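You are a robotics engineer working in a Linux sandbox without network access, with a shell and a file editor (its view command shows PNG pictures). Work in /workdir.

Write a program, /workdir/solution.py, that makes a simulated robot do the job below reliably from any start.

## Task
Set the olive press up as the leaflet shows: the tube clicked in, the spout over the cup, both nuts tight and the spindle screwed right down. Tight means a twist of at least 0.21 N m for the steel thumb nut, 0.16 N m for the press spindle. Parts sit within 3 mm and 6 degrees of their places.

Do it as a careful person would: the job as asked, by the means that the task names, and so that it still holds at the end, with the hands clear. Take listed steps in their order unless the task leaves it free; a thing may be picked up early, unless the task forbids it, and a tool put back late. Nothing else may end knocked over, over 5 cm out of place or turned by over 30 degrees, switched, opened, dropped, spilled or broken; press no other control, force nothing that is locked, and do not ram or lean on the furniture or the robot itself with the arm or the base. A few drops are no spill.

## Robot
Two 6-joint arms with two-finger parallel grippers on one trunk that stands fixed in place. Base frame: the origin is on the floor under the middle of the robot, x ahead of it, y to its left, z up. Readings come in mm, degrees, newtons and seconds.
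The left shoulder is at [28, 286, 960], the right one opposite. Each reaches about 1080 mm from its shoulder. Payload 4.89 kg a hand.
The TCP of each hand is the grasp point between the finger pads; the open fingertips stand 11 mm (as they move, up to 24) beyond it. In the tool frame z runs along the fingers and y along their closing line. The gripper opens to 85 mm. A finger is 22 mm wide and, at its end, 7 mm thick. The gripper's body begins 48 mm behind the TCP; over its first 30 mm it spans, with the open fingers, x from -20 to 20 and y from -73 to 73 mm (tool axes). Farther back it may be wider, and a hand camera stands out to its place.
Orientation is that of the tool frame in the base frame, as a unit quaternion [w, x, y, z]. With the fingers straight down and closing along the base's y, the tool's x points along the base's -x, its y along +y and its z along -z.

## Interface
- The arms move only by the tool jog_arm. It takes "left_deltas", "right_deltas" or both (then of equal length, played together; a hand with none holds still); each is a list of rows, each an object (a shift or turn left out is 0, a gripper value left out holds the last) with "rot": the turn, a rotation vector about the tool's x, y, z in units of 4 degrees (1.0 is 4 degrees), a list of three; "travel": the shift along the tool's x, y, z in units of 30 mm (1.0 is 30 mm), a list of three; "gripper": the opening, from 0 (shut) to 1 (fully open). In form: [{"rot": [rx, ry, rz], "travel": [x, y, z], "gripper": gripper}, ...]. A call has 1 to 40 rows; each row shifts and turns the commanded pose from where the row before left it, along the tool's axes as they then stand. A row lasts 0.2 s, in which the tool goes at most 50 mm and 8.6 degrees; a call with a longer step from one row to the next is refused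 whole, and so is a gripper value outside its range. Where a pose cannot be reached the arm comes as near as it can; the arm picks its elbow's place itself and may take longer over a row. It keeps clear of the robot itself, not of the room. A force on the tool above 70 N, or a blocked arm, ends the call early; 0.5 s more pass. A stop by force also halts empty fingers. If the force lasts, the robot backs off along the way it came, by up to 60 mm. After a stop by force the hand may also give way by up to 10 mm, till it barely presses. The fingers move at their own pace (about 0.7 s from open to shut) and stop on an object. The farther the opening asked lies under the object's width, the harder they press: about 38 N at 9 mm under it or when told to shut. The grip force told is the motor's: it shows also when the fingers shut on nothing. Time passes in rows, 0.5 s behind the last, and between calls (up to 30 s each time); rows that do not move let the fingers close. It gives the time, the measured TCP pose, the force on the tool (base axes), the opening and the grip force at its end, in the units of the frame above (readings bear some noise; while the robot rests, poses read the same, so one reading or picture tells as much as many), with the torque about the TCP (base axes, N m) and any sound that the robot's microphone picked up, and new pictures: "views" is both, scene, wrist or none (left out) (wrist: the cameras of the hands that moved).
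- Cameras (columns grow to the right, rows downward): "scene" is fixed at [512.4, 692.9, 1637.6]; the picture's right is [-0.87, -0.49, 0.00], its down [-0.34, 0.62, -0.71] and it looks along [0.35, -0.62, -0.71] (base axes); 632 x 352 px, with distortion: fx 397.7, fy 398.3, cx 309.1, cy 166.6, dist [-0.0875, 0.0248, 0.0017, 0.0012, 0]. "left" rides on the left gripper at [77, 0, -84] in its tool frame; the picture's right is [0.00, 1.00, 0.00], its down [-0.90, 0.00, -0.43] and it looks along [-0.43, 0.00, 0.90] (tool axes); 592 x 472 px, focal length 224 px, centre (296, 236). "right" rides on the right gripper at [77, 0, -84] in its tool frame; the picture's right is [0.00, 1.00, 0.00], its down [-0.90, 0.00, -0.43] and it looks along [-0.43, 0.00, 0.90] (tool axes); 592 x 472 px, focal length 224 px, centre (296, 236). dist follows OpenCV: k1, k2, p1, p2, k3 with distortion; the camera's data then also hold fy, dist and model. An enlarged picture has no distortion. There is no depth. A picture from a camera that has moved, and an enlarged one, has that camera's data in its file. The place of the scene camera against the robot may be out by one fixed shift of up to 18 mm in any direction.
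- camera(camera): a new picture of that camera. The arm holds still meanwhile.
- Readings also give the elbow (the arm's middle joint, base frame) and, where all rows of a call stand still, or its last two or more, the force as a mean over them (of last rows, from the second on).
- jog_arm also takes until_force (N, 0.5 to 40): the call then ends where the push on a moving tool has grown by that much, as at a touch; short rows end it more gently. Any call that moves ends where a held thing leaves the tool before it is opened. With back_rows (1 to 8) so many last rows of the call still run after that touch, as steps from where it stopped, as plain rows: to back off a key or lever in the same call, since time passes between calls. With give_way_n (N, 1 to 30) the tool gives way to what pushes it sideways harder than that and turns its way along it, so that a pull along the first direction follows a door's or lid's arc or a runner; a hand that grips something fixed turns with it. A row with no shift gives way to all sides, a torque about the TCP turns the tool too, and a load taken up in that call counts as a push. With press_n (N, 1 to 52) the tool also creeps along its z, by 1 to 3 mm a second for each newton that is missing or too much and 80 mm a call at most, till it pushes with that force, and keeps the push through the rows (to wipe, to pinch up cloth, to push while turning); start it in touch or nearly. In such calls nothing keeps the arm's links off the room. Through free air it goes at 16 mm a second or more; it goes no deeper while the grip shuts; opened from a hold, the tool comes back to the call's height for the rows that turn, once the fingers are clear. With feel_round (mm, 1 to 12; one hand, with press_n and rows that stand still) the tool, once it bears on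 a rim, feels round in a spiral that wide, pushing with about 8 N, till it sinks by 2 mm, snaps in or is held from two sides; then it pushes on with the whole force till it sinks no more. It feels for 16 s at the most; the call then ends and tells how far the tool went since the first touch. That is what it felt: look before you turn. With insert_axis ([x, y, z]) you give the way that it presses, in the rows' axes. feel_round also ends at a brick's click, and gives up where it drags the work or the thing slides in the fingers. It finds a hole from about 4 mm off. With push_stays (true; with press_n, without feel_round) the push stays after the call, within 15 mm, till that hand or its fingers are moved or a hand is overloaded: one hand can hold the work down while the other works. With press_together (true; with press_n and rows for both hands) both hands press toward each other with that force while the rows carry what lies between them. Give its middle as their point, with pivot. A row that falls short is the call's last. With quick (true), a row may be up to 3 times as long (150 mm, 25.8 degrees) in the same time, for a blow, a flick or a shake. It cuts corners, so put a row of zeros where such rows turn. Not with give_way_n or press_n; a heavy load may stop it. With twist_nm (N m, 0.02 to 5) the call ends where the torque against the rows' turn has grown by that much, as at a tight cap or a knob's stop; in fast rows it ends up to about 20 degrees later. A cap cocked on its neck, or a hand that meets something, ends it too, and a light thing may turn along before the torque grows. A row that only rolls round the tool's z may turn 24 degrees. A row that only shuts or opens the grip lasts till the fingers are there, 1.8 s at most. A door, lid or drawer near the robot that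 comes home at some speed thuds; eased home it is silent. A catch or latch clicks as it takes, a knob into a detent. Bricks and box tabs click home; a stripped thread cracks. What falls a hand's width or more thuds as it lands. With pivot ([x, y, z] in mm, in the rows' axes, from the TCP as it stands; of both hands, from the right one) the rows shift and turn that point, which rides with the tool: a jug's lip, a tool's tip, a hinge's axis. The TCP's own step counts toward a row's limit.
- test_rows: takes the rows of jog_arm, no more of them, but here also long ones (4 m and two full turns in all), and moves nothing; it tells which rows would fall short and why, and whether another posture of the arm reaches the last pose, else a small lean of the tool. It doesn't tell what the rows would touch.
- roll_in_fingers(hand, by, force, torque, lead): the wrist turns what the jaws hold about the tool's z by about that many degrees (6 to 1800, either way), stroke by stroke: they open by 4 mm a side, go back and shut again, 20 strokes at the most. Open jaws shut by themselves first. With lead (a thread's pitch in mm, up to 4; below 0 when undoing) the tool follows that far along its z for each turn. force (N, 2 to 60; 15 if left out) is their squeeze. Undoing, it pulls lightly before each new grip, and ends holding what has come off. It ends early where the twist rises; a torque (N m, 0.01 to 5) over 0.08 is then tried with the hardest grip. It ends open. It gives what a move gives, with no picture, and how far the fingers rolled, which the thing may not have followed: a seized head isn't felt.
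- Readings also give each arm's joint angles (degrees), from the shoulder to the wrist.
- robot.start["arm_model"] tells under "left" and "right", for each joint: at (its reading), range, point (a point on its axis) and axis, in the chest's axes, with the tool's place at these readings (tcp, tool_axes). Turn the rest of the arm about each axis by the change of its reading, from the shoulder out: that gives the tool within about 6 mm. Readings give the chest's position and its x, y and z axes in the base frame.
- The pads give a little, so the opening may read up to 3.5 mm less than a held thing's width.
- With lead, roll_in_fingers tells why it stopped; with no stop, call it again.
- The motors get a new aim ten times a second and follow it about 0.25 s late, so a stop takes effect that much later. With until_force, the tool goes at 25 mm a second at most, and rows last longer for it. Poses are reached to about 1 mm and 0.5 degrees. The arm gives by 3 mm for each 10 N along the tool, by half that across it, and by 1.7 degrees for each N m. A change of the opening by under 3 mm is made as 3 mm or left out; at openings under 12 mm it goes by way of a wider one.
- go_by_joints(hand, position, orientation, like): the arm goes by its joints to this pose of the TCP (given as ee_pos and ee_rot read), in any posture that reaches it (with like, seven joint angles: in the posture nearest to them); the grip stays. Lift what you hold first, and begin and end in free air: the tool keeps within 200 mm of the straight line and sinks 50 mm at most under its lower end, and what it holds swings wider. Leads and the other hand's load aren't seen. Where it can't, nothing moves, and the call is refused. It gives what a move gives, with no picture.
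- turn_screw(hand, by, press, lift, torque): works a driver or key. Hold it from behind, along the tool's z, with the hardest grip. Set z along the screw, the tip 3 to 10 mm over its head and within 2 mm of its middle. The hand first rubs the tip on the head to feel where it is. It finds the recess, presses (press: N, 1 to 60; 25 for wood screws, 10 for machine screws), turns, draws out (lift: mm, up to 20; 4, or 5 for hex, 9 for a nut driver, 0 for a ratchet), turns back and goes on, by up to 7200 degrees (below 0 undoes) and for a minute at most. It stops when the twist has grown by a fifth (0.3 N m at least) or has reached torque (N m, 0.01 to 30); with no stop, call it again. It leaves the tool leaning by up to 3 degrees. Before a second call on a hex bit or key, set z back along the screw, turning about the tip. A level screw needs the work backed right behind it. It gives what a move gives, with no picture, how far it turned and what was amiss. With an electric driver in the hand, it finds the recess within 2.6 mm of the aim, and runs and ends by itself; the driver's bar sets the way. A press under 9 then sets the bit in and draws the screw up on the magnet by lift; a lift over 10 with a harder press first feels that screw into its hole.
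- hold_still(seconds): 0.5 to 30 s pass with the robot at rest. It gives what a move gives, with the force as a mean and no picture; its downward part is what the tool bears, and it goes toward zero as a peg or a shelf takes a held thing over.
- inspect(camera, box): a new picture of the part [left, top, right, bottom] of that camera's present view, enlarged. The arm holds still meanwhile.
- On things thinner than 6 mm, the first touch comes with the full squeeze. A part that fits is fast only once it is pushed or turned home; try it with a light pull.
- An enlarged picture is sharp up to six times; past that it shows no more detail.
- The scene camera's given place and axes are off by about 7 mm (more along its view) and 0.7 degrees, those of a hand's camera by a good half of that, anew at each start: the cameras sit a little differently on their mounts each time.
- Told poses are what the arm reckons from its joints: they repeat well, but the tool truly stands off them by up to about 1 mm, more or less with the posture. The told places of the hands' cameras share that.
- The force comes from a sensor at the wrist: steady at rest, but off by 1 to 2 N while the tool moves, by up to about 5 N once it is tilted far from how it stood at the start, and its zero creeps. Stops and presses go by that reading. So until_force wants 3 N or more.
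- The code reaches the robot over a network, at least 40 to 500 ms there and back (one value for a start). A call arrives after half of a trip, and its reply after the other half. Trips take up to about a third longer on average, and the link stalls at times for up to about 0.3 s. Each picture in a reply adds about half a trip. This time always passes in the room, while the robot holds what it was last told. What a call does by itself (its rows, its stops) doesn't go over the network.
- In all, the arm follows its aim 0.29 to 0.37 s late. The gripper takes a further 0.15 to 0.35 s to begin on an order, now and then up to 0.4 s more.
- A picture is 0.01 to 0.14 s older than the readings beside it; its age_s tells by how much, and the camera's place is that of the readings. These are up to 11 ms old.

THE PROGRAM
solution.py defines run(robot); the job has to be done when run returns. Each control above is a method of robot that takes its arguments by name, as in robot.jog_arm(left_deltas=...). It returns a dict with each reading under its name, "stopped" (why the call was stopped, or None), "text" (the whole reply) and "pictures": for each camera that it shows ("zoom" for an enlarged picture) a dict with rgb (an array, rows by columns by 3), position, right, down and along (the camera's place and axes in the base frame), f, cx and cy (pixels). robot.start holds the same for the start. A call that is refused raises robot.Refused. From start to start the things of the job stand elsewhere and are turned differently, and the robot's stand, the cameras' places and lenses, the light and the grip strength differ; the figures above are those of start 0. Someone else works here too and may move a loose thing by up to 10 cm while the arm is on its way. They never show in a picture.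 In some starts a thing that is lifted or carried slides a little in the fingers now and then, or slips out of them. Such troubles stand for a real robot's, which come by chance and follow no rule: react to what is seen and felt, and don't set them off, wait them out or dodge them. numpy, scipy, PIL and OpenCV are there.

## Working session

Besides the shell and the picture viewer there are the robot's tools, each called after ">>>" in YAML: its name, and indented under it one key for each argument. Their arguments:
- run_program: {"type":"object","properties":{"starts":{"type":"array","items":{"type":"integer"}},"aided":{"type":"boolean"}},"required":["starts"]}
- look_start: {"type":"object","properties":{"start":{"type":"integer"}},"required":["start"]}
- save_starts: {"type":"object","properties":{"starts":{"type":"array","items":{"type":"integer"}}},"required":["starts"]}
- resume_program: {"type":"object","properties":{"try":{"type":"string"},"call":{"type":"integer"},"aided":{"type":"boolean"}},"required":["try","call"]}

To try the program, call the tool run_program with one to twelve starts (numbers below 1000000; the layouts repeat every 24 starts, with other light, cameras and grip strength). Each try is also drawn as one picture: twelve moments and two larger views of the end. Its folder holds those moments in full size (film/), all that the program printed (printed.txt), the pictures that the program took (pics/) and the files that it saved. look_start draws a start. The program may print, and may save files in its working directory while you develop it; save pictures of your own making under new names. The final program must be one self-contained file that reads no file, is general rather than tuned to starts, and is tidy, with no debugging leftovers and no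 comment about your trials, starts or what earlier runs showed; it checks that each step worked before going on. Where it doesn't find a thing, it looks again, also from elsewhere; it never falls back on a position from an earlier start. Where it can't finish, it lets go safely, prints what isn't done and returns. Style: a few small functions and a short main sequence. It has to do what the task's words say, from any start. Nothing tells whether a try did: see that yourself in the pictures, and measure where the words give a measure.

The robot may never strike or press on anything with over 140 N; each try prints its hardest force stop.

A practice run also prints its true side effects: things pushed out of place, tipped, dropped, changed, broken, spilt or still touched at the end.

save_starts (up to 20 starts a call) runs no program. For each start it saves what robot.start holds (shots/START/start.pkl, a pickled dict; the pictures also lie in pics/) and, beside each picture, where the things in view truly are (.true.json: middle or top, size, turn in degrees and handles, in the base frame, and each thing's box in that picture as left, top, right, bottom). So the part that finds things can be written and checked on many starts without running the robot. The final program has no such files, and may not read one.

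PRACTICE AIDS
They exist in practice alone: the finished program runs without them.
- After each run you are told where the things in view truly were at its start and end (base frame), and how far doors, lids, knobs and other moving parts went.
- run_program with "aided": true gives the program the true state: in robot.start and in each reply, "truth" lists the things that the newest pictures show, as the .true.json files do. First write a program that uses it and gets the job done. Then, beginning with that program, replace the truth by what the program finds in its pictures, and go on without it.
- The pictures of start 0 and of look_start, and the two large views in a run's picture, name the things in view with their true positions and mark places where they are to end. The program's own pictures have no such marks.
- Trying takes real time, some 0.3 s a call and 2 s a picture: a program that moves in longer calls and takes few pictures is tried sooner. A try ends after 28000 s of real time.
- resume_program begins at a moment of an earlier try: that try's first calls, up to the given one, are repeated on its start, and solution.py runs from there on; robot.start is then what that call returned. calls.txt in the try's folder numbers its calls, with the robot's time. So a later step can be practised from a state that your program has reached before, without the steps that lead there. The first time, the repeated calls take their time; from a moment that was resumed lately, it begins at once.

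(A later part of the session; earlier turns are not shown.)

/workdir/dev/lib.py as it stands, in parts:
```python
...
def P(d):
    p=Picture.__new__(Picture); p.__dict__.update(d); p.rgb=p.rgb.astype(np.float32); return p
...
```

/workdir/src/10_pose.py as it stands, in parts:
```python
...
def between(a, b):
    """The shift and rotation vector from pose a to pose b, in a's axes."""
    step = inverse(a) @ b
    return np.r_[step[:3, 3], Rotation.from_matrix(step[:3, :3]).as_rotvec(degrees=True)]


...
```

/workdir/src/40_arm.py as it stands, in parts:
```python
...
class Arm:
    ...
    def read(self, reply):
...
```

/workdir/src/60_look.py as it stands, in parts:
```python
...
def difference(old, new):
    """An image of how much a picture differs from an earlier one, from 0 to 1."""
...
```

>>> run_program:
  starts: [0,1,2,3,8,10]
  aided: true

```text
start 0: the program ran to its end; ended at 1193 s after 495 calls; force stops 0; side effects: none; picture: runs/030_start0/film.png
truly, at the start (base frame, mm): blue tasting cup middle [898.0, 396.0, 763.0], turned -112.0 degrees; spouted oil pan middle [830.0, 234.0, 752.0], turned -97.0 degrees; woven press mat middle [927.0, -250.0, 806.0], turned -16.0 degrees; woven press mat middle [913.0, -300.0, 806.0], turned -16.0 degrees; steel press disc middle [871.0, -450.0, 806.0], turned -16.0 degrees; woven press mat middle [899.0, -350.0, 806.0], turned -16.0 degrees; woven press mat middle [885.0, -400.0, 806.0], turned -16.0 degrees; wooden pressure block middle [708.0, -277.0, 758.0], turned -121.0 degrees; red cross beam middle [1030.0, 297.0, 752.0], turned 66.0 degrees; centre tube middle [692.0, 248.0, 751.0], turned 73.0 degrees; steel thumb nut middle [656.0, -437.0, 748.0], turned -103.0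 degrees; steel thumb nut middle [723.0, -400.0, 748.0], turned -131.0 degrees; press spindle middle [727.0, -472.0, 781.0], turned -97.0 degrees
truly, at the end (base frame, mm): blue tasting cup middle [754.0, -50.0, 777.0], turned -122.0 degrees; spouted oil pan middle [857.0, -50.0, 822.0], turned -90.0 degrees; woven press mat middle [927.0, -250.0, 806.0], turned -16.0 degrees; woven press mat middle [914.0, -301.0, 806.0], turned -16.0 degrees; steel press disc middle [871.0, -450.0, 806.0], turned -16.0 degrees; woven press mat middle [899.0, -350.0, 806.0], turned -16.0 degrees; woven press mat middle [885.0, -400.0, 806.0], turned -16.0 degrees; wooden pressure block middle [708.0, -277.0, 758.0], turned -121.0 degrees; red cross beam middle [1030.0, 297.0, 752.0], turned 66.0 degrees; centre tube middle [764.0, 299.0, 751.0], turned 166.0 degrees; steel thumb nut middle [656.0, -437.0, 748.0], turned -103.0 degrees; steel thumb nut middle [723.0, -400.0, 748.0], turned -131.0 degrees; press spindle middle [727.0, -472.0, 781.0], turned -97.0 degrees; mat rack middle [899.0, -350.0, 761.0], turned -106.0 degrees; spindle block middle [727.0, -472.0, 755.0], turned -97.0 degrees; leaflet middle [1163.0, -114.0, 873.0], turned -93.0 degrees
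Mishap: the left arm did not get through (stopped in row 7 (left hand): the held thing left the tool; the commanded pose is now the measured one).
Mishap: dropped on purpose.
Mishap: the fingers missed the tube.
Mishap: there is no way to take the tube.
Mishap: the fingers missed the tube.
Mishap: there is no way to take the tube.
Mishap: there is no way to take the tube.
Mishap: there is no way to take the tube.
Mishap: the fingers met something at the tube.
Mishap: there is no way to take the tube.
Mishap: the fingers missed the tube.

start 1: the program ran to its end; ended at 881 s after 356 calls; force stops 0; side effects: press tube on the floor; picture: runs/030_start1/film.png
truly, at the start (base frame, mm): blue tasting cup middle [796.0, 456.0, 763.0], turned 71.0 degrees; spouted oil pan middle [726.0, 211.0, 752.0], turned -81.0 degrees; woven press mat middle [933.0, -246.0, 806.0], turned -5.0 degrees; woven press mat middle [928.0, -297.0, 806.0], turned -5.0 degrees; steel press disc middle [914.0, -453.0, 806.0], turned -5.0 degrees; woven press mat middle [923.0, -349.0, 806.0], turned -5.0 degrees; woven press mat middle [919.0, -401.0, 806.0], turned -5.0 degrees; wooden pressure block middle [713.0, -242.0, 758.0], turned -143.0 degrees; red cross beam middle [977.0, 360.0, 752.0], turned -155.0 degrees; centre tube middle [696.0, 414.0, 751.0], turned 80.0 degrees; steel thumb nut middle [679.0, -410.0, 748.0], turned 164.0 degrees; steel thumb nut middle [755.0, -359.0, 748.0], turned -71.0 degrees; press spindle middle [774.0, -566.0, 757.0], turned -114.0 degrees
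truly, at the end (base frame, mm): blue tasting cup middle [754.0, -51.0, 777.0], turned 61.0 degrees; spouted oil pan middle [856.0, -49.0, 822.0], turned -90.0 degrees; woven press mat middle [933.0, -246.0, 806.0], turned -5.0 degrees; woven press mat middle [928.0, -297.0, 806.0], turned -5.0 degrees; steel press disc middle [914.0, -453.0, 806.0], turned -5.0 degrees; woven press mat middle [923.0, -349.0, 806.0], turned -5.0 degrees; woven press mat middle [919.0, -401.0, 806.0], turned -5.0 degrees; wooden pressure block middle [713.0, -242.0, 758.0], turned -143.0 degrees; red cross beam middle [977.0, 360.0, 752.0], turned -155.0 degrees; centre tube middle [469.0, 328.0, 11.0], turned 105.0 degrees; steel thumb nut middle [679.0, -410.0, 748.0], turned 164.0 degrees; steel thumb nut middle [755.0, -359.0, 748.0], turned -71.0 degrees; press spindle middle [774.0, -566.0, 757.0], turned -114.0 degrees; spindle block middle [750.0, -462.0, 755.0], turned -90.0 degrees; mat rack middle [923.0, -349.0, 761.0], turned -95.0 degrees
Mishap: dropped on purpose.
Mishap: dropped on purpose.
Mishap: dropped on purpose.
Mishap: there is no way to take the tube.
Mishap: there is no way to take the tube.
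Mishap: the fingers missed the tube.
Mishap: there is no way to take the tube.
Mishap: there is no way to take the tube.
Mishap: the tube was not found.
Mishap: there is no way to take the tube.

start 2: the program ran to its end; ended at 718 s after 301 calls; force stops 0; side effects: none; picture: runs/030_start2/film.png
truly, at the start (base frame, mm): blue tasting cup middle [851.0, 450.0, 763.0], turned -118.0 degrees; spouted oil pan middle [719.0, 306.0, 752.0], turned -80.0 degrees; woven press mat middle [916.0, -132.0, 806.0], turned 5.0 degrees; woven press mat middle [921.0, -184.0, 806.0], turned 5.0 degrees; steel press disc middle [936.0, -339.0, 806.0], turned 5.0 degrees; woven press mat middle [926.0, -236.0, 806.0], turned 5.0 degrees; woven press mat middle [931.0, -288.0, 806.0], turned 5.0 degrees; wooden pressure block middle [659.0, -138.0, 758.0], turned -17.0 degrees; red cross beam middle [990.0, 434.0, 752.0], turned 90.0 degrees; centre tube middle [735.0, 498.0, 751.0], turned -74.0 degrees; steel thumb nut middle [646.0, -257.0, 748.0], turned 146.0 degrees; steel thumb nut middle [779.0, -250.0, 748.0], turned 120.0 degrees; press spindle middle [721.0, -377.0, 776.0], turned 80.0 degrees; spindle block middle [685.0, -370.0, 755.0], turned -108.0 degrees
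truly, at the end (base frame, mm): blue tasting cup middle [753.0, 50.0, 777.0], turned -128.0 degrees; spouted oil pan middle [856.0, 51.0, 822.0], turned -90.0 degrees; woven press mat middle [920.0, -142.0, 806.0], turned -12.0 degrees; woven press mat middle [905.0, -193.0, 808.0], turned -12.0 degrees; steel press disc middle [879.0, -346.0, 808.0], turned -12.0 degrees; woven press mat middle [900.0, -244.0, 808.0], turned -12.0 degrees; woven press mat middle [889.0, -295.0, 808.0], turned -12.0 degrees; wooden pressure block middle [659.0, -138.0, 758.0], turned -17.0 degrees; red cross beam middle [990.0, 434.0, 752.0], turned 90.0 degrees; centre tube middle [800.0, 406.0, 751.0], turned 90.0 degrees; steel thumb nut middle [646.0, -257.0, 748.0], turned 146.0 degrees; steel thumb nut middle [779.0, -250.0, 748.0], turned 120.0 degrees; press spindle middle [721.0, -377.0, 776.0], turned 80.0 degrees; spindle block middle [685.0, -370.0, 755.0], turned -108.0 degrees; mat rack middle [898.0, -245.0, 761.0], turned -102.0 degrees
Mishap: dropped on purpose.
Mishap: dropped on purpose.
Mishap: there is no way to take the tube.
Mishap: there is no way to take the tube.
Mishap: the fingers missed the tube.
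Mishap: there is no way to take the tube.
Mishap: there is no way to take the tube.
Mishap: there is no way to take the tube.
Mishap: there is no way to take the tube.

start 3: the program ran to its end; ended at 1473 s after 509 calls; force stops 1, the hardest at 75 N; side effects: press mat1 on the floor; press rack was pushed out of place; picture: runs/030_start3/film.png
truly, at the start (base frame, mm): blue tasting cup middle [832.0, 429.0, 763.0], turned 1.0 degrees; spouted oil pan middle [752.0, 218.0, 752.0], turned -77.0 degrees; woven press mat middle [896.0, -235.0, 806.0], turned 10.0 degrees; woven press mat middle [905.0, -286.0, 806.0], turned 10.0 degrees; steel press disc middle [932.0, -440.0, 806.0], turned 10.0 degrees; woven press mat middle [914.0, -338.0, 806.0], turned 10.0 degrees; woven press mat middle [923.0, -389.0, 806.0], turned 10.0 degrees; wooden pressure block middle [678.0, -253.0, 758.0], turned 53.0 degrees; red cross beam middle [977.0, 328.0, 752.0], turned -119.0 degrees; centre tube middle [709.0, 405.0, 751.0], turned -148.0 degrees; steel thumb nut middle [700.0, -392.0, 748.0], turned 0.0 degrees; steel thumb nut middle [796.0, -314.0, 748.0], turned -106.0 degrees; press spindle middle [768.0, -559.0, 757.0], turned 95.0 degrees
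truly, at the end (base frame, mm): 
Mishap: the fingers met something at the tube.
Mishap: dropped on purpose.
Mishap: there is no way to take the tube.
Mishap: the fingers missed the tube.
Mishap: the right arm did not get through (stopped in row 21 (right hand): the force on the tool passed its limit at 75 N (the readings are from after the stop); the commanded pose is now the measured one).
Mishap: the right arm did not get through (stopped in row 10 (right hand): the held thing left the tool; the commanded pose is now the measured one).
Mishap: the tube was not found.
Mishap: the tube was not found.
Mishap: the tube was not found.
Mishap: the tube was not found.

start 8: the program ran to its end; ended at 736 s after 324 calls; force stops 0; side effects: none; picture: runs/030_start8/film.png
truly, at the start (base frame, mm): blue tasting cup middle [926.0, 401.0, 763.0], turned -28.0 degrees; spouted oil pan middle [788.0, 182.0, 752.0], turned 33.0 degrees; woven press mat middle [910.0, -283.0, 806.0], turned 2.0 degrees; woven press mat middle [912.0, -335.0, 806.0], turned 2.0 degrees; steel press disc middle [919.0, -491.0, 806.0], turned 2.0 degrees; woven press mat middle [915.0, -387.0, 806.0], turned 2.0 degrees; woven press mat middle [917.0, -439.0, 806.0], turned 2.0 degrees; wooden pressure block middle [752.0, -267.0, 758.0], turned -171.0 degrees; red cross beam middle [1021.0, 125.0, 752.0], turned -65.0 degrees; centre tube middle [787.0, 438.0, 751.0], turned 67.0 degrees; steel thumb nut middle [691.0, -385.0, 748.0], turned 115.0 degrees; steel thumb nut middle [806.0, -387.0, 748.0], turned 74.0 degrees; press spindle middle [716.0, -482.0, 757.0], turned 33.0 degrees; spindle block middle [756.0, -455.0, 755.0], turned -88.0 degrees
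truly, at the end (base frame, mm): blue tasting cup middle [802.0, -49.0, 777.0], turned -48.0 degrees; spouted oil pan middle [907.0, -50.0, 822.0], turned -90.0 degrees; woven press mat middle [910.0, -283.0, 806.0], turned 2.0 degrees; woven press mat middle [912.0, -335.0, 806.0], turned 2.0 degrees; steel press disc middle [919.0, -491.0, 806.0], turned 2.0 degrees; woven press mat middle [915.0, -387.0, 806.0], turned 2.0 degrees; woven press mat middle [917.0, -439.0, 806.0], turned 2.0 degrees; wooden pressure block middle [752.0, -267.0, 758.0], turned -171.0 degrees; red cross beam middle [1021.0, 125.0, 752.0], turned -65.0 degrees; centre tube middle [922.0, -50.0, 845.0], turned 88.0 degrees; steel thumb nut middle [691.0, -385.0, 748.0], turned 115.0 degrees; steel thumb nut middle [806.0, -387.0, 748.0], turned 74.0 degrees; press spindle middle [716.0, -482.0, 757.0], turned 33.0 degrees; spindle block middle [756.0, -455.0, 755.0], turned -88.0 degrees; mat rack middle [915.0, -387.0, 761.0], turned -88.0 degrees
Mishap: the fingers met something at the tube.
Mishap: dropped on purpose.
Mishap: there is no way to take the tube.
Mishap: dropped on purpose.

start 10: the program ran to its end; ended at 752 s after 344 calls; force stops 0; side effects: none; picture: runs/030_start10/film.png
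truly, at the start (base frame, mm): blue tasting cup middle [839.0, 324.0, 763.0], turned 126.0 degrees; spouted oil pan middle [735.0, 153.0, 752.0], turned -80.0 degrees; woven press mat middle [939.0, -331.0, 806.0], turned -11.0 degrees; woven press mat middle [930.0, -383.0, 806.0], turned -11.0 degrees; steel press disc middle [901.0, -536.0, 806.0], turned -11.0 degrees; woven press mat middle [920.0, -434.0, 806.0], turned -11.0 degrees; woven press mat middle [910.0, -485.0, 806.0], turned -11.0 degrees; wooden pressure block middle [656.0, -328.0, 758.0], turned 35.0 degrees; red cross beam middle [972.0, 232.0, 752.0], turned 99.0 degrees; centre tube middle [762.0, 424.0, 751.0], turned 75.0 degrees; steel thumb nut middle [665.0, -491.0, 748.0], turned -102.0 degrees; steel thumb nut middle [784.0, -367.0, 748.0], turned 3.0 degrees; press spindle middle [779.0, -498.0, 781.0], turned -90.0 degrees
truly, at the end (base frame, mm): blue tasting cup middle [753.0, -101.0, 777.0], turned 116.0 degrees; spouted oil pan middle [857.0, -99.0, 822.0], turned -90.0 degrees; woven press mat middle [939.0, -331.0, 806.0], turned -11.0 degrees; woven press mat middle [930.0, -383.0, 806.0], turned -11.0 degrees; steel press disc middle [901.0, -536.0, 806.0], turned -11.0 degrees; woven press mat middle [920.0, -434.0, 806.0], turned -11.0 degrees; woven press mat middle [910.0, -485.0, 806.0], turned -11.0 degrees; wooden pressure block middle [656.0, -328.0, 758.0], turned 35.0 degrees; red cross beam middle [972.0, 232.0, 752.0], turned 99.0 degrees; centre tube middle [871.0, -99.0, 845.0], turned 176.0 degrees; steel thumb nut middle [784.0, -367.0, 748.0], turned 3.0 degrees; spindle block middle [779.0, -498.0, 755.0], turned -90.0 degrees
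Mishap: dropped on purpose.
Mishap: dropped on purpose.
Mishap: dropped on purpose.
Mishap: the fingers met something at the tube.
```

```bash
cd /workdir && for s in 0 1 2 3 8 10; do echo "=== $s"; grep -E 'DROP|stray |TROUBLE|FAILED|plan tube|DONE|click|sits tube|closer tube|grip tube|hold tube' runs/030_start$s/log.txt | cut -c1-220; done
```

```text
=== 0
[100 248s] TROUBLE the left arm did not get through (stopped in row 7 (left hand): the held thing left the tool; the commanded pose is now the measured one) [(796, 315, 753, -110, 1)]
[114 278s] stray pan [796. 276. 766.] -> [799.79 308.06 744.29] [0.1  0.11 0.99] 0.45 [(796, 315, 752, -110, 0)]
[123 300s] stray pan [811. 210. 754.] -> [798.   223.85 768.95] [0.53 0.85 0.  ] 0.26 [(796, 315, 752, -110, 0)]
[132 324s] stray pan [856. 258. 754.] -> [838.97 244.9  745.49] [ 0.84 -0.48  0.24] 0.26 [(796, 315, 752, -110, 0)]
[141 345s] stray pan [763. 312. 748.] -> [744.55 308.2  793.66] [ 0.99  0.15 -0.04] 0.24 [(796, 315, 752, -110, 0)]
[181 430s] closer tube [681.73 217.6  751.  ] 0.59720933
[181 430s] plan tube left plan_move 105.75 [-11.  49.  81.  97.  56.  56.] [ 22.  56.  70. 170.  92.   2.]
[189 452s] grip tube 21.20 [ 0.4 -1.2  0.2]
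[191 456s] DROP tube 6 39 [738.1 230.3 828.3]
[192 457s] TROUBLE dropped on purpose [(764, 297, 752, -166, 89)]
[208 491s] stray tube [ 871. -438.  760.] -> [ 858.86 -455.25  760.03] [-0.84  0.5   0.23] 0.54 [(764, 299, 751, 166, 90)]
[217 511s] stray tube [ 877. -282.  814.] -> [ 872.41 -258.07  833.63] [ 0.77  0.63 -0.04] 0.67 [(764, 299, 751, 166, 90)]
[217 511s] plan tube left plan_shift 78.39 [ 29.  79.  37. 173.  70.  80.] [ -9.  46.  83. 129.  90.  -9.]
[227 540s] TROUBLE the fingers missed the tube [(764, 299, 751, 166, 90)]
[245 578s] stray tube [ 859. -288.  820.] -> [ 851.36 -296.39  841.11] [-0.08 -0.07 -0.99] 0.66 [(764, 299, 751, 166, 90)]
[245 578s] TROUBLE there is no way to take the tube [(764, 299, 751, 166, 90)]
[260 615s] stray tube [ 916. -558.  760.] -> [ 920.54 -563.12  760.32] [-0.07 -0.98  0.18] 0.49 [(764, 299, 751, 166, 90)]
[270 637s] stray tube [ 823. -300.  874.] -> [ 817.88 -284.74  877.32] [-0.41  0.91 -0.02] 0.64 [(764, 299, 751, 166, 90)]
[270 637s] plan tube right plan_move 104.84 [  7.  57. 101. 236. 109. -96.] [ 15.  53.  84. 192.  86.  -3.]
[277 658s] TROUBLE the fingers missed the tube [(764, 299, 751, 166, 90)]
[295 692s] stray tube [ 910. -306.  790.] -> [ 886.56 -292.74  799.58] [-0.95  0.27  0.16] 0.65 [(764, 299, 751, 166, 90)]
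[295 692s] TROUBLE there is no way to take the tube [(764, 299, 751, 166, 90)]
[310 730s] stray tube [ 913. -552.  766.] -> [ 921.99 -579.16  761.22] [ 0.1  -0.99 -0.09] 0.48 [(764, 299, 751, 166, 90)]
[320 752s] stray tube [ 928. -588.  754.] -> [ 932.84 -596.41  748.13] [-0.08 -0.97  0.21] 0.48 [(764, 299, 751, 166, 90)]
[330 774s] stray tube [ 916. -522.  778.] -> [ 906.49 -505.78  776.97] [ 0.77 -0.64 -0.  ] 0.45 [(764, 299, 751, 166, 90)]
[340 795s] stray tube [ 892. -306.  802.] -> [ 873.94 -286.01  802.  ] [-0.09  0.   -1.  ] 0.68 [(764, 299, 751, 166, 90)]
[340 795s] TROUBLE there is no way to take the tube [(764, 299, 751, 166, 90)]
[354 827s] stray tube [1093.  456.  760.] -> [1110.45  474.88  748.34] [-0.02  1.   -0.05] 0.31 [(764, 299, 751, 166, 90)]
[364 852s] stray tube [ 874. -414.  766.] -> [ 839.01 -405.65  789.13] [-0.11  0.06 -0.99] 0.52 [(764, 299, 751, 166, 90)]
[374 876s] stray tube [625. 594. 766.] -> [628.92 624.95 755.75] [ 0.13 -0.98  0.16] 0.31 [(764, 299, 751, 166, 90)]
[384 901s] stray tube [ 910. -276.  790.] -> [ 913.27 -290.3   799.12] [0.06 0.09 0.99] 0.67 [(764, 299, 751, 166, 90)]
[384 901s] TROUBLE there is no way to take the tube [(764, 299, 751, 166, 90)]
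[397 937s] stray tube [ 967. -618.  766.] -> [ 966.26 -629.72  787.63] [ 0.04  1.   -0.04] 0.52 [(764, 299, 751, 166, 90)]
[406 958s] stray tube [ 991. -672.  754.] -> [ 981.43 -685.76  759.72] [ 0.08 -1.   -0.06] 0.48 [(764, 299, 751, 166, 90)]
[416 983s] stray tube [637. 606. 766.] -> [656.4  639.04 738.57] [-1.   -0.   -0.05] 0.35 [(764, 299, 751, 166, 90)]
[425 1003s] stray tube [616. 654. 748.] -> [640.89 641.08 736.36] [ 1. -0. -0.] 0.42 [(764, 299, 751, 166, 90)]
[434 1039s] closer tube [770.54 328.28 751.  ] 0.54333013
[434 1039s] plan tube left plan_move 103.56 [ 12.  49.  91. 150. 125. -92.] [ 22.  58.  73. 186.  92.   1.]
[444 1067s] TROUBLE the fingers met something at the tube [(764, 299, 751, 166, 90)]
[460 1101s] stray tube [ 931. -354.  784.] -> [ 924.87 -355.74  789.96] [-0.09  0.06  0.99] 0.65 [(764, 299, 751, 166, 90)]
[460 1101s] TROUBLE there is no way to take the tube [(764, 299, 751, 166, 90)]
[473 1136s] stray tube [ 892. -414.  754.] -> [ 894.04 -417.1   756.54] [ 0.37  0.79 -0.49] 0.53 [(764, 299, 751, 166, 90)]
[482 1157s] stray tube [ 850. -306.  850.] -> [ 852.82 -299.93  831.52] [-0.01  0.96 -0.27] 0.66 [(764, 299, 751, 166, 90)]
[482 1157s] plan tube right plan_move 71.74 [  10.   50.   81.   25. -124. -103.] [ 14.  50.  69.   9. -85.  -2.]
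[493 1190s] TROUBLE the fingers missed the tube [(764, 299, 751, 166, 90)]
[495 1193s] FAILED Traceback (most recent call last):
    axis = click_tube(put(arms, loose, TUBE, tube_seat @ shift(z=1)), tube_seat)
=== 1
[124 298s] closer tube [691.93 382.67 751.  ] 0.70608
[124 298s] plan tube left plan_move 106.49 [-25.  50.  78.  92.  59.  49.] [ 22.  56.  69. 170.  92.   2.]
[135 326s] grip tube 21.60 [1.3 1.2 2.1]
[137 331s] DROP tube 9 53 [746.3 391.4 858. ]
[138 332s] TROUBLE dropped on purpose [(804, 516, 751, 154, 91)]
[152 367s] stray tube [802. 504. 760.] -> [804.1  515.83 751.26] [-0.43 -0.9  -0.02] 0.86 [(804, 516, 751, 155, 90)]
[152 367s] plan tube left plan_move 103.21 [  -8.   49.   97.  176.  114. -127.] [ 22.  58.  73. 186.  92.   1.]
[158 387s] grip tube 21.60 [-0.2 -0.4  3.5]
[160 392s] DROP tube 11 46 [866.8 339.8 890.4]
[161 393s] TROUBLE dropped on purpose [(876, 313, 775, 31, 90)]
[175 415s] stray tube [625. 168. 748.] -> [612.9  177.81 751.63] [ 0.53 -0.85  0.01] 0.81 [(612, 178, 751, -148, 90)]
[175 415s] plan tube left plan_move 107.92 [ 21.  57.  63.  78. 111. -33.] [ 22.  56.  69. 170.  92.   2.]
[182 436s] grip tube 22.00 [-1.   0.2  1.9]
[184 442s] DROP tube 16 31 [808.7  15.1 912.1]
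[185 443s] TROUBLE dropped on purpose [(821, 97, 766, -15, 112)]
[201 468s] stray tube [ 925. -468.  778.] -> [ 924.42 -466.23  771.45] [ 0.99 -0.11  0.02] 0.58 [(469, 328, 11, 105, 90)]
[210 488s] stray tube [ 880. -414.  808.] -> [ 892.78 -398.16  808.61] [ 0.92 -0.01  0.4 ] 0.72 [(469, 328, 11, 105, 90)]
[210 488s] TROUBLE there is no way to take the tube [(469, 328, 11, 105, 90)]
[223 517s] stray tube [ 919. -246.  790.] -> [ 896.27 -248.8   815.84] [ 0.11  0.06 -0.99] 0.77 [(469, 328, 11, 105, 90)]
[223 517s] TROUBLE there is no way to take the tube [(469, 328, 11, 105, 90)]
[236 546s] stray tube [ 868. -318.  850.] -> [ 876.37 -320.71  852.93] [0.14 0.22 0.97] 0.73 [(469, 328, 11, 105, 90)]
[236 546s] plan tube right plan_move 100.78 [  2.  43.  88. 169. 102.  -5.] [ 15.  50.  81. 176.  86.  -4.]
[241 565s] TROUBLE the fingers missed the tube [(469, 328, 11, 105, 90)]
[257 596s] stray tube [ 925. -462.  772.] -> [ 902.18 -463.75  770.9 ] [ 1.   -0.06 -0.03] 0.59 [(469, 328, 11, 105, 90)]
[266 616s] stray tube [ 961. -294.  760.] -> [ 931.36 -304.78  771.44] [-0.93 -0.35  0.08] 0.73 [(469, 328, 11, 105, 90)]
[266 616s] TROUBLE there is no way to take the tube [(469, 328, 11, 105, 90)]
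[279 647s] stray tube [ 865. -318.  856.] -> [ 860.88 -335.02  832.55] [ 0.17  0.97 -0.18] 0.72 [(469, 328, 11, 105, 90)]
[279 647s] TROUBLE there is no way to take the tube [(469, 328, 11, 105, 90)]
[292 693s] stray tube [ 631. -342.  766.] -> [ 643.18 -366.09  762.35] [ 0.67 -0.74  0.09] 0.44 [(469, 328, 11, 105, 90)]
[301 714s] stray tube [ 625. -528.  754.] -> [ 620.61 -545.28  772.08] [ 0.09 -1.   -0.03] 0.42 [(469, 328, 11, 105, 90)]
[310 736s] stray tube [ 655. -372.  748.] -> [ 638.1  -383.78  763.32] [-0.58 -0.71  0.4 ] 0.42 [(469, 328, 11, 105, 90)]
[319 756s] stray tube [ 814. -414.  760.] -> [ 821.06 -433.42  773.01] [-0.87  0.45 -0.21] 0.43 [(469, 328, 11, 105, 90)]
[343 846s] TROUBLE the tube was not found [(469, 328, 11, 105, 90)]
[356 881s] stray tube [ 871. -318.  814.] -> [ 879.68 -337.43  819.37] [ 0.81 -0.56 -0.14] 0.72 [(469, 328, 11, 105, 90)]
[356 881s] TROUBLE there is no way to take the tube [(469, 328, 11, 105, 90)]
[356 881s] FAILED Traceback (most recent call last):
    axis = click_tube(put(arms, loose, TUBE, tube_seat @ shift(z=1)), tube_seat)
=== 2
[122 281s] closer tube [726.07 528.   751.  ] 0.54391813
[122 281s] plan tube left plan_move 104.48 [ -5.  52.  75. 110. 123. -78.] [ 14.  53.  84. 192.  85.  -3.]
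[133 307s] grip tube 21.40 [ 1.5 -1.7  3.6]
[135 312s] DROP tube 10 45 [798.7 392.2 876.9]
[136 313s] TROUBLE dropped on purpose [(875, 278, 751, -148, 90)]
[150 341s] stray tube [871. 270. 748.] -> [874.35 277.78 751.13] [-0.52  0.85 -0.  ] 0.85 [(875, 278, 751, -148, 90)]
[150 341s] plan tube left plan_move 103.13 [-10.  53.  84. 154.  59. 115.] [ 14.  53.  84. 192.  85.  -3.]
[160 374s] grip tube 21.40 [-0.8  2.1 -1.2]
[163 386s] DROP tube 34 40 [ 853.7   56.5 1023.4]
[164 388s] TROUBLE dropped on purpose [(904, 76, 825, 155, 90)]
[178 417s] stray tube [907.  66. 814.] -> [903.06  76.72 824.65] [0.41 0.91 0.02] 0.85 [(904, 76, 825, 155, 90)]
[178 417s] sits tube [ 19.75  -2.04   9.16 -80.24  38.75   2.81] 0.85 [(904, 76, 825, 155, 90)]
[178 417s] plan tube left plan_shift 78.58 [14. 70. 25. 97. 90. 80.] [ -9.  48.  79. 127.  90.  -9.]
[184 441s] grip tube 21.40 [ 0.5 -0.2 -0.1]
[214 494s] stray tube [ 910. -168.  796.] -> [ 914.94 -185.23  785.2 ] [-0.09  0.19  0.98] 0.70 [(800, 406, 751, 90, 90)]
[214 494s] TROUBLE there is no way to take the tube [(800, 406, 751, 90, 90)]
[227 524s] stray tube [ 934. -240.  754.] -> [ 941.34 -233.99  745.78] [ 0.03  0.01 -1.  ] 0.69 [(800, 406, 751, 90, 90)]
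[227 524s] TROUBLE there is no way to take the tube [(800, 406, 751, 90, 90)]
[240 557s] stray tube [ 892. -156.  802.] -> [ 898.25 -141.97  816.17] [-0.9   0.41 -0.16] 0.71 [(800, 406, 751, 90, 90)]
[240 557s] plan tube right plan_move 82.32 [  16.   59.   81.  193.  111. -144.] [ 22.  56.  69. 170.  92.   2.]
[246 581s] TROUBLE the fingers missed the tube [(800, 406, 751, 90, 90)]
[262 616s] stray tube [ 844. -276.  754.] -> [ 855.09 -253.62  744.  ] [0.2  0.98 0.01] 0.69 [(800, 406, 751, 90, 90)]
[262 616s] TROUBLE there is no way to take the tube [(800, 406, 751, 90, 90)]
[275 650s] stray tube [ 841. -264.  760.] -> [ 847.44 -265.9   749.25] [-0.03  0.97  0.22] 0.65 [(800, 406, 751, 90, 90)]
[275 650s] TROUBLE there is no way to take the tube [(800, 406, 751, 90, 90)]
[288 687s] stray tube [ 838. -270.  766.] -> [ 845.23 -256.08  753.66] [-0.22 -0.97  0.02] 0.64 [(800, 406, 751, 90, 90)]
[288 687s] TROUBLE there is no way to take the tube [(800, 406, 751, 90, 90)]
[301 718s] stray tube [ 814. -246.  790.] -> [ 846.71 -254.52  752.14] [-0.2  -0.98 -0.01] 0.65 [(800, 406, 751, 90, 90)]
[301 718s] TROUBLE there is no way to take the tube [(800, 406, 751, 90, 90)]
[301 718s] FAILED Traceback (most recent call last):
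    axis = click_tube(put(arms, loose, TUBE, tube_seat @ shift(z=1)), tube_seat)
=== 3
[130 340s] closer tube [736.67 421.43 751.  ] 0.74496526
[130 340s] plan tube left plan_move 103.68 [  -5.   47.  122.  214.  102. -154.] [ 22.  56.  69. 170.  92.   2.]
[137 369s] TROUBLE the fingers met something at the tube [(709, 405, 751, -148, 90)]
[145 387s] closer tube [736.98 421.47 751.  ] 0.7280085
[145 387s] plan tube left plan_move 103.68 [  -5.   47.  122.  214.  102. -154.] [ 22.  56.  69. 170.  92.   2.]
[155 421s] grip tube 21.20 [0.7 2.4 1.5]
[157 430s] DROP tube 26 44 [ 874.7   56.7 1027.8]
[158 431s] TROUBLE dropped on purpose [(1000, 99, 755, -20, 93)]
[174 468s] stray tube [982.  90. 766.] -> [993.65  97.25 750.6 ] [-0.37 -0.93  0.03] 0.72 [(991, 92, 751, -20, 90)]
[174 468s] TROUBLE there is no way to take the tube [(991, 92, 751, -20, 90)]
[189 516s] stray tube [865. 342. 748.] -> [880.11 358.09 733.53] [ 0.   -1.   -0.01] 0.49 [(991, 92, 751, -20, 90)]
[199 547s] stray tube [ 826. -126.  862.] -> [ 841.06 -138.98  889.81] [ 0.04 -0.93  0.37] 0.37 [(991, 92, 751, -20, 90)]
[209 574s] stray tube [820. 360. 754.] -> [851.63 363.28 759.96] [-0.09 -0.99  0.08] 0.38 [(991, 92, 751, -20, 90)]
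[219 602s] stray tube [ 922. -396.  874.] -> [ 913.94 -375.55  860.85] [0.22 0.16 0.96] 0.66 [(991, 92, 751, -20, 90)]
[219 602s] plan tube right plan_move 84.49 [-11.  45.  76. 146.  74. -36.] [ 15.  50.  81. 176.  86.  -4.]
[228 628s] TROUBLE the fingers missed the tube [(991, 92, 751, -20, 90)]
[244 670s] stray tube [ 913. -222.  814.] -> [ 893.78 -231.07  810.43] [-0.9  -0.4  -0.16] 0.66 [(991, 92, 751, -20, 90)]
[244 670s] plan tube right plan_move 81.74 [  5.  57.  92. 209.  93. 148.] [ 15.  50.  81. 176.  86.  -4.]
[251 700s] grip tube 22.10 [-4.5  2.5  1.2]
[253 707s] TROUBLE the right arm did not get through (stopped in row 21 (right hand): the force on the tool passed its limit at 75 N (the readings are from after the stop); the commanded pose is now the measured one) [(9
[255 711s] TROUBLE the right arm did not get through (stopped in row 10 (right hand): the held thing left the tool; the commanded pose is now the measured one) [(997, 97, 751, -21, 90)]
[269 751s] stray tube [ 886. -372.  814.] -> [ 894.4  -360.73  802.59] [-0.81 -0.57 -0.14] 0.41 [(997, 97, 751, -21, 90)]
[278 774s] stray tube [ 901. -384.  778.] -> [ 886.39 -380.93  775.58] [-0.27  0.29  0.92] 0.41 [(997, 97, 751, -21, 90)]
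[287 798s] stray tube [ 913. -414.  748.] -> [ 897.27 -404.7   744.61] [-0.01  1.    0.01] 0.46 [(997, 97, 751, -21, 90)]
[296 821s] stray tube [ 913. -444.  760.] -> [ 921.07 -425.51  778.49] [-0.09  0.99  0.09] 0.29 [(997, 97, 751, -21, 90)]
[320 909s] TROUBLE the tube was not found [(997, 97, 751, -21, 90)]
[333 943s] stray tube [ 889. -378.  802.] -> [ 884.88 -377.42  785.  ] [ 0.74 -0.66 -0.14] 0.40 [(997, 97, 751, -21, 90)]
[342 966s] stray tube [ 919. -444.  748.] -> [ 890.5  -422.95  768.11] [-0.29  0.21  0.93] 0.38 [(997, 97, 751, -21, 90)]
[351 990s] stray tube [ 913. -420.  778.] -> [ 898.01 -407.48  743.45] [-0.    1.    0.01] 0.49 [(997, 97, 751, -21, 90)]
[360 1013s] stray tube [ 862. -348.  748.] -> [ 849.35 -330.65  763.39] [-0.15 -0.98  0.15] 0.40 [(997, 97, 751, -21, 90)]
[383 1098s] TROUBLE the tube was not found [(997, 97, 751, -21, 90)]
[396 1132s] stray tube [ 889. -378.  814.] -> [ 890.02 -391.39  816.87] [ 0.62 -0.78  0.11] 0.37 [(997, 97, 751, -21, 90)]
[405 1156s] stray tube [ 895. -378.  778.] -> [ 897.45 -380.76  744.35] [-0.  1.  0.] 0.49 [(997, 97, 751, -21, 90)]
[414 1179s] stray tube [ 841. -312.  760.] -> [ 853.81 -311.42  759.56] [ 0.14  0.98 -0.14] 0.39 [(997, 97, 751, -21, 90)]
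[423 1202s] stray tube [ 856. -336.  748.] -> [ 891.13 -322.22  742.93] [-0.02  1.    0.01] 0.44 [(997, 97, 751, -21, 90)]
[446 1285s] TROUBLE the tube was not found [(997, 97, 751, -21, 90)]
[459 1318s] stray tube [ 844. -312.  760.] -> [ 892.42 -323.9   740.27] [ 0.02  1.   -0.  ] 0.46 [(997, 97, 751, -21, 90)]
[468 1342s] stray tube [ 889. -360.  790.] -> [ 897.88 -359.81  743.49] [-0.    1.    0.01] 0.46 [(997, 97, 751, -21, 90)]
[477 1366s] stray tube [ 880. -330.  802.] -> [ 881.61 -327.4   784.82] [-0.2  -0.22  0.96] 0.48 [(997, 97, 751, -21, 90)]
[486 1389s] stray tube [ 910. -414.  766.] -> [ 898.01 -383.86  743.87] [ 0.  1. -0.] 0.47 [(997, 97, 751, -21, 90)]
[509 1473s] TROUBLE the tube was not found [(997, 97, 751, -21, 90)]
[509 1473s] FAILED Traceback (most recent call last):
    axis = click_tube(put(arms, loose, TUBE, tube_seat @ shift(z=1)), tube_seat)
=== 8
[120 273s] closer tube [774.45 408.76 751.  ] 0.7298008
[120 273s] plan tube left plan_move 107.28 [-25.  59.  60.  87.  55.  28.] [ 21.  61.  58. 164.  91.   1.]
[130 297s] TROUBLE the fingers met something at the tube [(787, 438, 751, 67, 90)]
[137 306s] closer tube [774.37 408.62 751.  ] 0.68437
[137 306s] plan tube left plan_move 107.28 [-25.  59.  60.  87.  55.  28.] [ 21.  61.  58. 164.  91.   1.]
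[144 326s] grip tube 21.50 [1.5 3.5 3.6]
[146 333s] DROP tube 19 53 [890.  291.6 902. ]
[147 334s] TROUBLE dropped on purpose [(898, 315, 754, 100, 98)]
[161 365s] stray tube [ 880. -462.  802.] -> [ 888.33 -455.59  807.97] [0.89 0.45 0.05] 0.63 [(889, 375, 751, 94, 90)]
[161 365s] TROUBLE there is no way to take the tube [(889, 375, 751, 94, 90)]
[174 404s] stray tube [ 913. -570.  754.] -> [ 909.58 -542.28  753.09] [-0.05  1.    0.05] 0.45 [(889, 375, 751, 94, 90)]
[183 424s] stray tube [ 922. -540.  760.] -> [ 906.37 -522.92  749.24] [-0.13  0.14 -0.98] 0.48 [(889, 375, 751, 94, 90)]
[192 446s] stray tube [ 922. -612.  754.] -> [ 928.32 -598.66  733.54] [ 0.01 -1.   -0.02] 0.43 [(889, 375, 751, 94, 90)]
[202 471s] stray tube [907. 396. 748.] -> [888.44 374.83 751.9 ] [1.   0.08 0.01] 0.81 [(889, 375, 751, 94, 90)]
[202 471s] plan tube left plan_shift 111.94 [ -4.  60.  55. 115.  97.   0.] [ -9.  48.  79. 127.  90.  -9.]
[211 494s] grip tube 21.20 [0.5 0.2 0.4]
[241 542s] stray tube [ 913. -540.  766.] -> [ 938.29 -525.08  767.25] [ 0.25  0.04 -0.97] 0.50 [(801, 401, 751, 90, 90)]
[250 562s] stray tube [ 922. -582.  748.] -> [ 917.63 -583.87  746.72] [ 0.95 -0.02 -0.31] 0.45 [(801, 401, 751, 90, 90)]
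[259 581s] stray tube [ 973. -672.  760.] -> [ 984.97 -695.98  741.64] [-0.19  0.96  0.19] 0.51 [(801, 401, 751, 90, 90)]
[268 602s] stray tube [ 970. -540.  748.] -> [ 969.28 -559.3   764.41] [ 0.07 -0.99 -0.11] 0.49 [(801, 401, 751, 90, 90)]
[273 617s] closer tube [768.43 400.19 751.  ] 0.73941785
[273 617s] plan tube left plan_move 85.86 [-11.  61.  50.  89.  85. 166.] [  30.   77.   44.  186.  127. -164.]
[284 650s] grip tube 21.50 [2.  1.8 3.7]
[287 669s] DROP tube 53 63 [ 904.1  -53.1 1088.4]
[288 670s] TROUBLE dropped on purpose [(922, -50, 845, 88, 0)]
[302 698s] stray tube [913. -48. 832.] -> [920.13 -50.51 845.46] [ 0.02 -0.01  1.  ] 0.83 [(922, -50, 845, 88, 0)]
[302 698s] sits tube [-0.56 -0.3  -0.53  0.65  1.18 -4.38] 0.83 [(922, -50, 845, 88, 0)]
[318 727s] click 16 [-1.5  0.9 20.6] [-0.26  0.3  -2.17] [ 0.55 -0.15 -0.82]
[324 735s] sits tube [ 0.29 -0.27  0.53  0.09  0.03  0.  ] 0.85 [(922, -50, 845, 88, 0)]
[324 735s] DONE [1.19 0.33]
=== 10
[122 272s] closer tube [753.6  395.07 751.  ] 0.6654076
[122 272s] plan tube left plan_move 106.83 [-23.  60.  58.  80.  61.  46.] [ 26.  59.  63. 166.  94.   4.]
[130 296s] grip tube 21.70 [-0.2 -0.1  1.9]
[132 301s] DROP tube 12 53 [842.7 328.4 844.6]
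[133 302s] TROUBLE dropped on purpose [(848, 327, 751, 136, 90)]
[147 328s] stray tube [844. 318. 748.] -> [843.8  324.52 751.48] [-0.71 -0.7   0.08] 0.71 [(848, 327, 751, 136, 90)]
[147 328s] plan tube left plan_move 103.64 [   6.   53.   92.  179.  115. -133.] [ 26.  59.  63. 166.  94.   4.]
[156 355s] grip tube 21.30 [ 0.  -0.1 -1.3]
[158 359s] DROP tube 6 39 [864.  225.5 864.6]
[159 360s] TROUBLE dropped on purpose [(860, 115, 752, 129, 92)]
[173 395s] stray tube [862. 114. 760.] -> [858.33 115.54 750.66] [-0.23 -0.97 -0.01] 0.90 [(860, 115, 751, 166, 90)]
[173 395s] plan tube left plan_move 66.95 [ 19.  65.  48. 114. 111.  96.] [  37.   80.   36.  172.  142. -152.]
[180 419s] grip tube 21.70 [ 0.1  0.3 -0.7]
[182 427s] DROP tube 18 49 [858.8  56.6 990.4]
[183 428s] TROUBLE dropped on purpose [(734, 57, 751, 62, 90)]
[199 454s] stray tube [736.  60. 748.] -> [733.76  59.51 750.97] [ 0.88 -0.48 -0.  ] 0.85 [(735, 60, 751, 62, 90)]
[199 454s] plan tube left plan_shift 91.17 [ 13.  45.  95. 157.  77. -12.] [-10.  43. 100. 162.  86. -10.]
[205 473s] TROUBLE the fingers met something at the tube [(735, 60, 751, 62, 90)]
[221 497s] stray tube [721.  54. 754.] -> [733.98  59.48 751.13] [ 0.88 -0.48  0.01] 0.84 [(735, 60, 751, 62, 90)]
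[221 497s] plan tube left plan_shift 82.84 [ 18.  48.  78. 127.  92. -10.] [ -9.  46.  83. 129.  90.  -9.]
[230 521s] grip tube 21.30 [ 0.8 -0.9 -0.1]
[259 571s] stray tube [802. 360. 766.] -> [798.97 363.28 770.63] [-0.31 -0.93  0.2 ] 0.33 [(800, 399, 751, 90, 90)]
[269 596s] stray tube [ 895. -510.  784.] -> [ 884.44 -484.56  810.3 ] [ 0.81 -0.51  0.3 ] 0.55 [(800, 399, 751, 90, 90)]
[279 620s] stray tube [766. 354. 772.] -> [771.45 363.9  768.22] [-0.13  0.95  0.29] 0.42 [(800, 399, 751, 90, 90)]
[289 642s] stray tube [805. 396. 754.] -> [799.16 398.28 751.04] [1.   0.01 0.  ] 0.84 [(800, 399, 751, 90, 90)]
[289 642s] plan tube left plan_move 86.26 [-11.  60.  51.  90.  85. 167.] [  37.   80.   36.  172.  142. -152.]
[296 674s] grip tube 22.00 [0.3 0.4 0.5]
[303 696s] hold tube [ 1.93 -0.19 -0.88 -0.01 -1.59 -0.01] 0.98
[322 726s] sits tube [-0.42 -0.03  0.39 -0.1   0.58 -0.  ] 0.89 [(871, -99, 846, 176, 0)]
[337 743s] click 20 [ 0.1  0.7 23.5] [ 0.21 -0.06 -3.17] [ 0.55 -0.15 -0.82]
[344 752s] sits tube [-0.06  0.43  0.    0.11  0.56  0.  ] 0.91 [(871, -99, 845, 176, 0)]
[344 752s] DONE [0.84 1.03]
```

```bash
cd /workdir && ls runs/030_start0 | grep -E 'watch|state' | tr '\n' ' '; sed -n '/^\[130 340s/,/^\[145 /p' runs/030_start3/log.txt | cut -c1-250; sed -n '/^\[120 273s/,/^\[137 /p' runs/030_start8/log.txt | cut -c1-250;  sed -n '/^\[434 /,/^\[446 /p' runs/030_start0/log.txt | cut -c1-250; sed -n '/^\[199 /,/^\[207 /p' runs/030_start10/log.txt | cut -c1-250; cat dev/mont.py
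cat > dev/w1.py <<'E'
exec(open('/workdir/dev/lib.py').read())
f=sys.argv[1]
b,a,tr=pickle.load(open(f,'rb'))
rows=[]
for o,n in zip(b,a):
    o,n=P(o),P(n); d=difference(o,n)
    print(between(o.camera,n.camera), n.rgb.shape, n.f)
    rows.append(np.hstack([o.rgb[...,::-1],n.rgb[...,::-1],np.dstack([d]*3)*255]))
cv2.imwrite('/tmp/w.png',np.vstack(rows).astype(np.uint8))
E
python3 dev/w1.py runs/030_start0/f019*_watch_tube.pkl
```

```text
f0100_watch_pan.pkl f0194_watch_tube.pkl f0229_watch_tube.pkl f0245_watch_tube.pkl f0279_watch_tube.pkl f0295_watch_tube.pkl f0340_watch_tube.pkl f0384_watch_tube.pkl f0446_watch_tube.pkl f0460_watch_tube.pkl state_1cup.pkl state_2pan.pkl state_stray100.pkl state_stray194.pkl state_stray229.pkl state_stray245.pkl state_stray279.pkl state_stray295.pkl state_stray340.pkl state_stray384.pkl state_stray446.pkl state_stray460.pkl [130 340s] closer tube [736.67 421.43 751.  ] 0.74496526
[130 340s] plan tube left plan_move 103.68 [  -5.   47.  122.  214.  102. -154.] [ 22.  56.  69. 170.  92.   2.]
[135 364s] seen tube [ 0.19  1.1   0.06  0.77 -0.14 -0.  ] 0.66004723
[137 369s] TROUBLE the fingers met something at the tube [(709, 405, 751, -148, 90)]
[144 387s] round left beam [979. 328.] 0.88; tube [711. 405.] 0.51; spindle [937. 612.] 0.18;
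[145 387s] closer tube [736.98 421.47 751.  ] 0.7280085
[120 273s] closer tube [774.45 408.76 751.  ] 0.7298008
[120 273s] plan tube left plan_move 107.28 [-25.  59.  60.  87.  55.  28.] [ 21.  61.  58. 164.  91.   1.]
[124 287s] seen tube [ 0.05 -0.27  0.69  0.53  0.09  0.  ] 0.58464116
[130 297s] TROUBLE the fingers met something at the tube [(787, 438, 751, 67, 90)]
[136 306s] round left beam [1019.  124.] 0.77; tube [784. 434.] 0.40;
[137 306s] closer tube [774.37 408.62 751.  ] 0.68437
[434 1039s] closer tube [770.54 328.28 751.  ] 0.54333013
[434 1039s] plan tube left plan_move 103.56 [ 12.  49.  91. 150. 125. -92.] [ 22.  58.  73. 186.  92.   1.]
[438 1056s] seen tube [-0.04 -0.23 -0.58 -0.4   0.07 -0.  ] 0.5538281
[444 1067s] TROUBLE the fingers met something at the tube [(764, 299, 751, 166, 90)]
[446 1070s] STATE stray446
[199 454s] stray tube [736.  60. 748.] -> [733.76  59.51 750.97] [ 0.88 -0.48 -0.  ] 0.85 [(735, 60, 751, 62, 90)]
[199 454s] plan tube left plan_shift 91.17 [ 13.  45.  95. 157.  77. -12.] [-10.  43. 100. 162.  86. -10.]
[205 473s] TROUBLE the fingers met something at the tube [(735, 60, 751, 62, 90)]
[207 476s] STATE stray207
import sys,cv2,numpy as np,pickle
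def mont(ims,out,cols=2,scale=1.0):
    ims=[cv2.resize(i,None,fx=scale,fy=scale,interpolation=cv2.INTER_CUBIC if scale>1 else cv2.INTER_AREA) if scale!=1 else i for i in ims]
    h=max(i.shape[0] for i in ims); w=max(i.shape[1] for i in ims)
    rows=(len(ims)+cols-1)//cols
    M=np.zeros((rows*h,cols*w,3),np.uint8)
    for k,i in enumerate(ims):
        if i.ndim==2: i=cv2.cvtColor(i,cv2.COLOR_GRAY2BGR)
        M[k//cols*h:k//cols*h+i.shape[0],k%cols*w:k%cols*w+i.shape[1]]=i
    cv2.imwrite(out,M)
if __name__=='__main__':
    out,cols,scale=sys.argv[1],int(sys.argv[2]),float(sys.argv[3])
    mont([cv2.imread(f) for f in sys.argv[4:]],out,cols,scale)
[ 0.   -0.   -0.    0.   -0.    0.01] (472, 592, 3) 223.8
[ 0.13 -0.67 -1.39  0.01 -0.27  0.34] (472, 592, 3) 223.8
```

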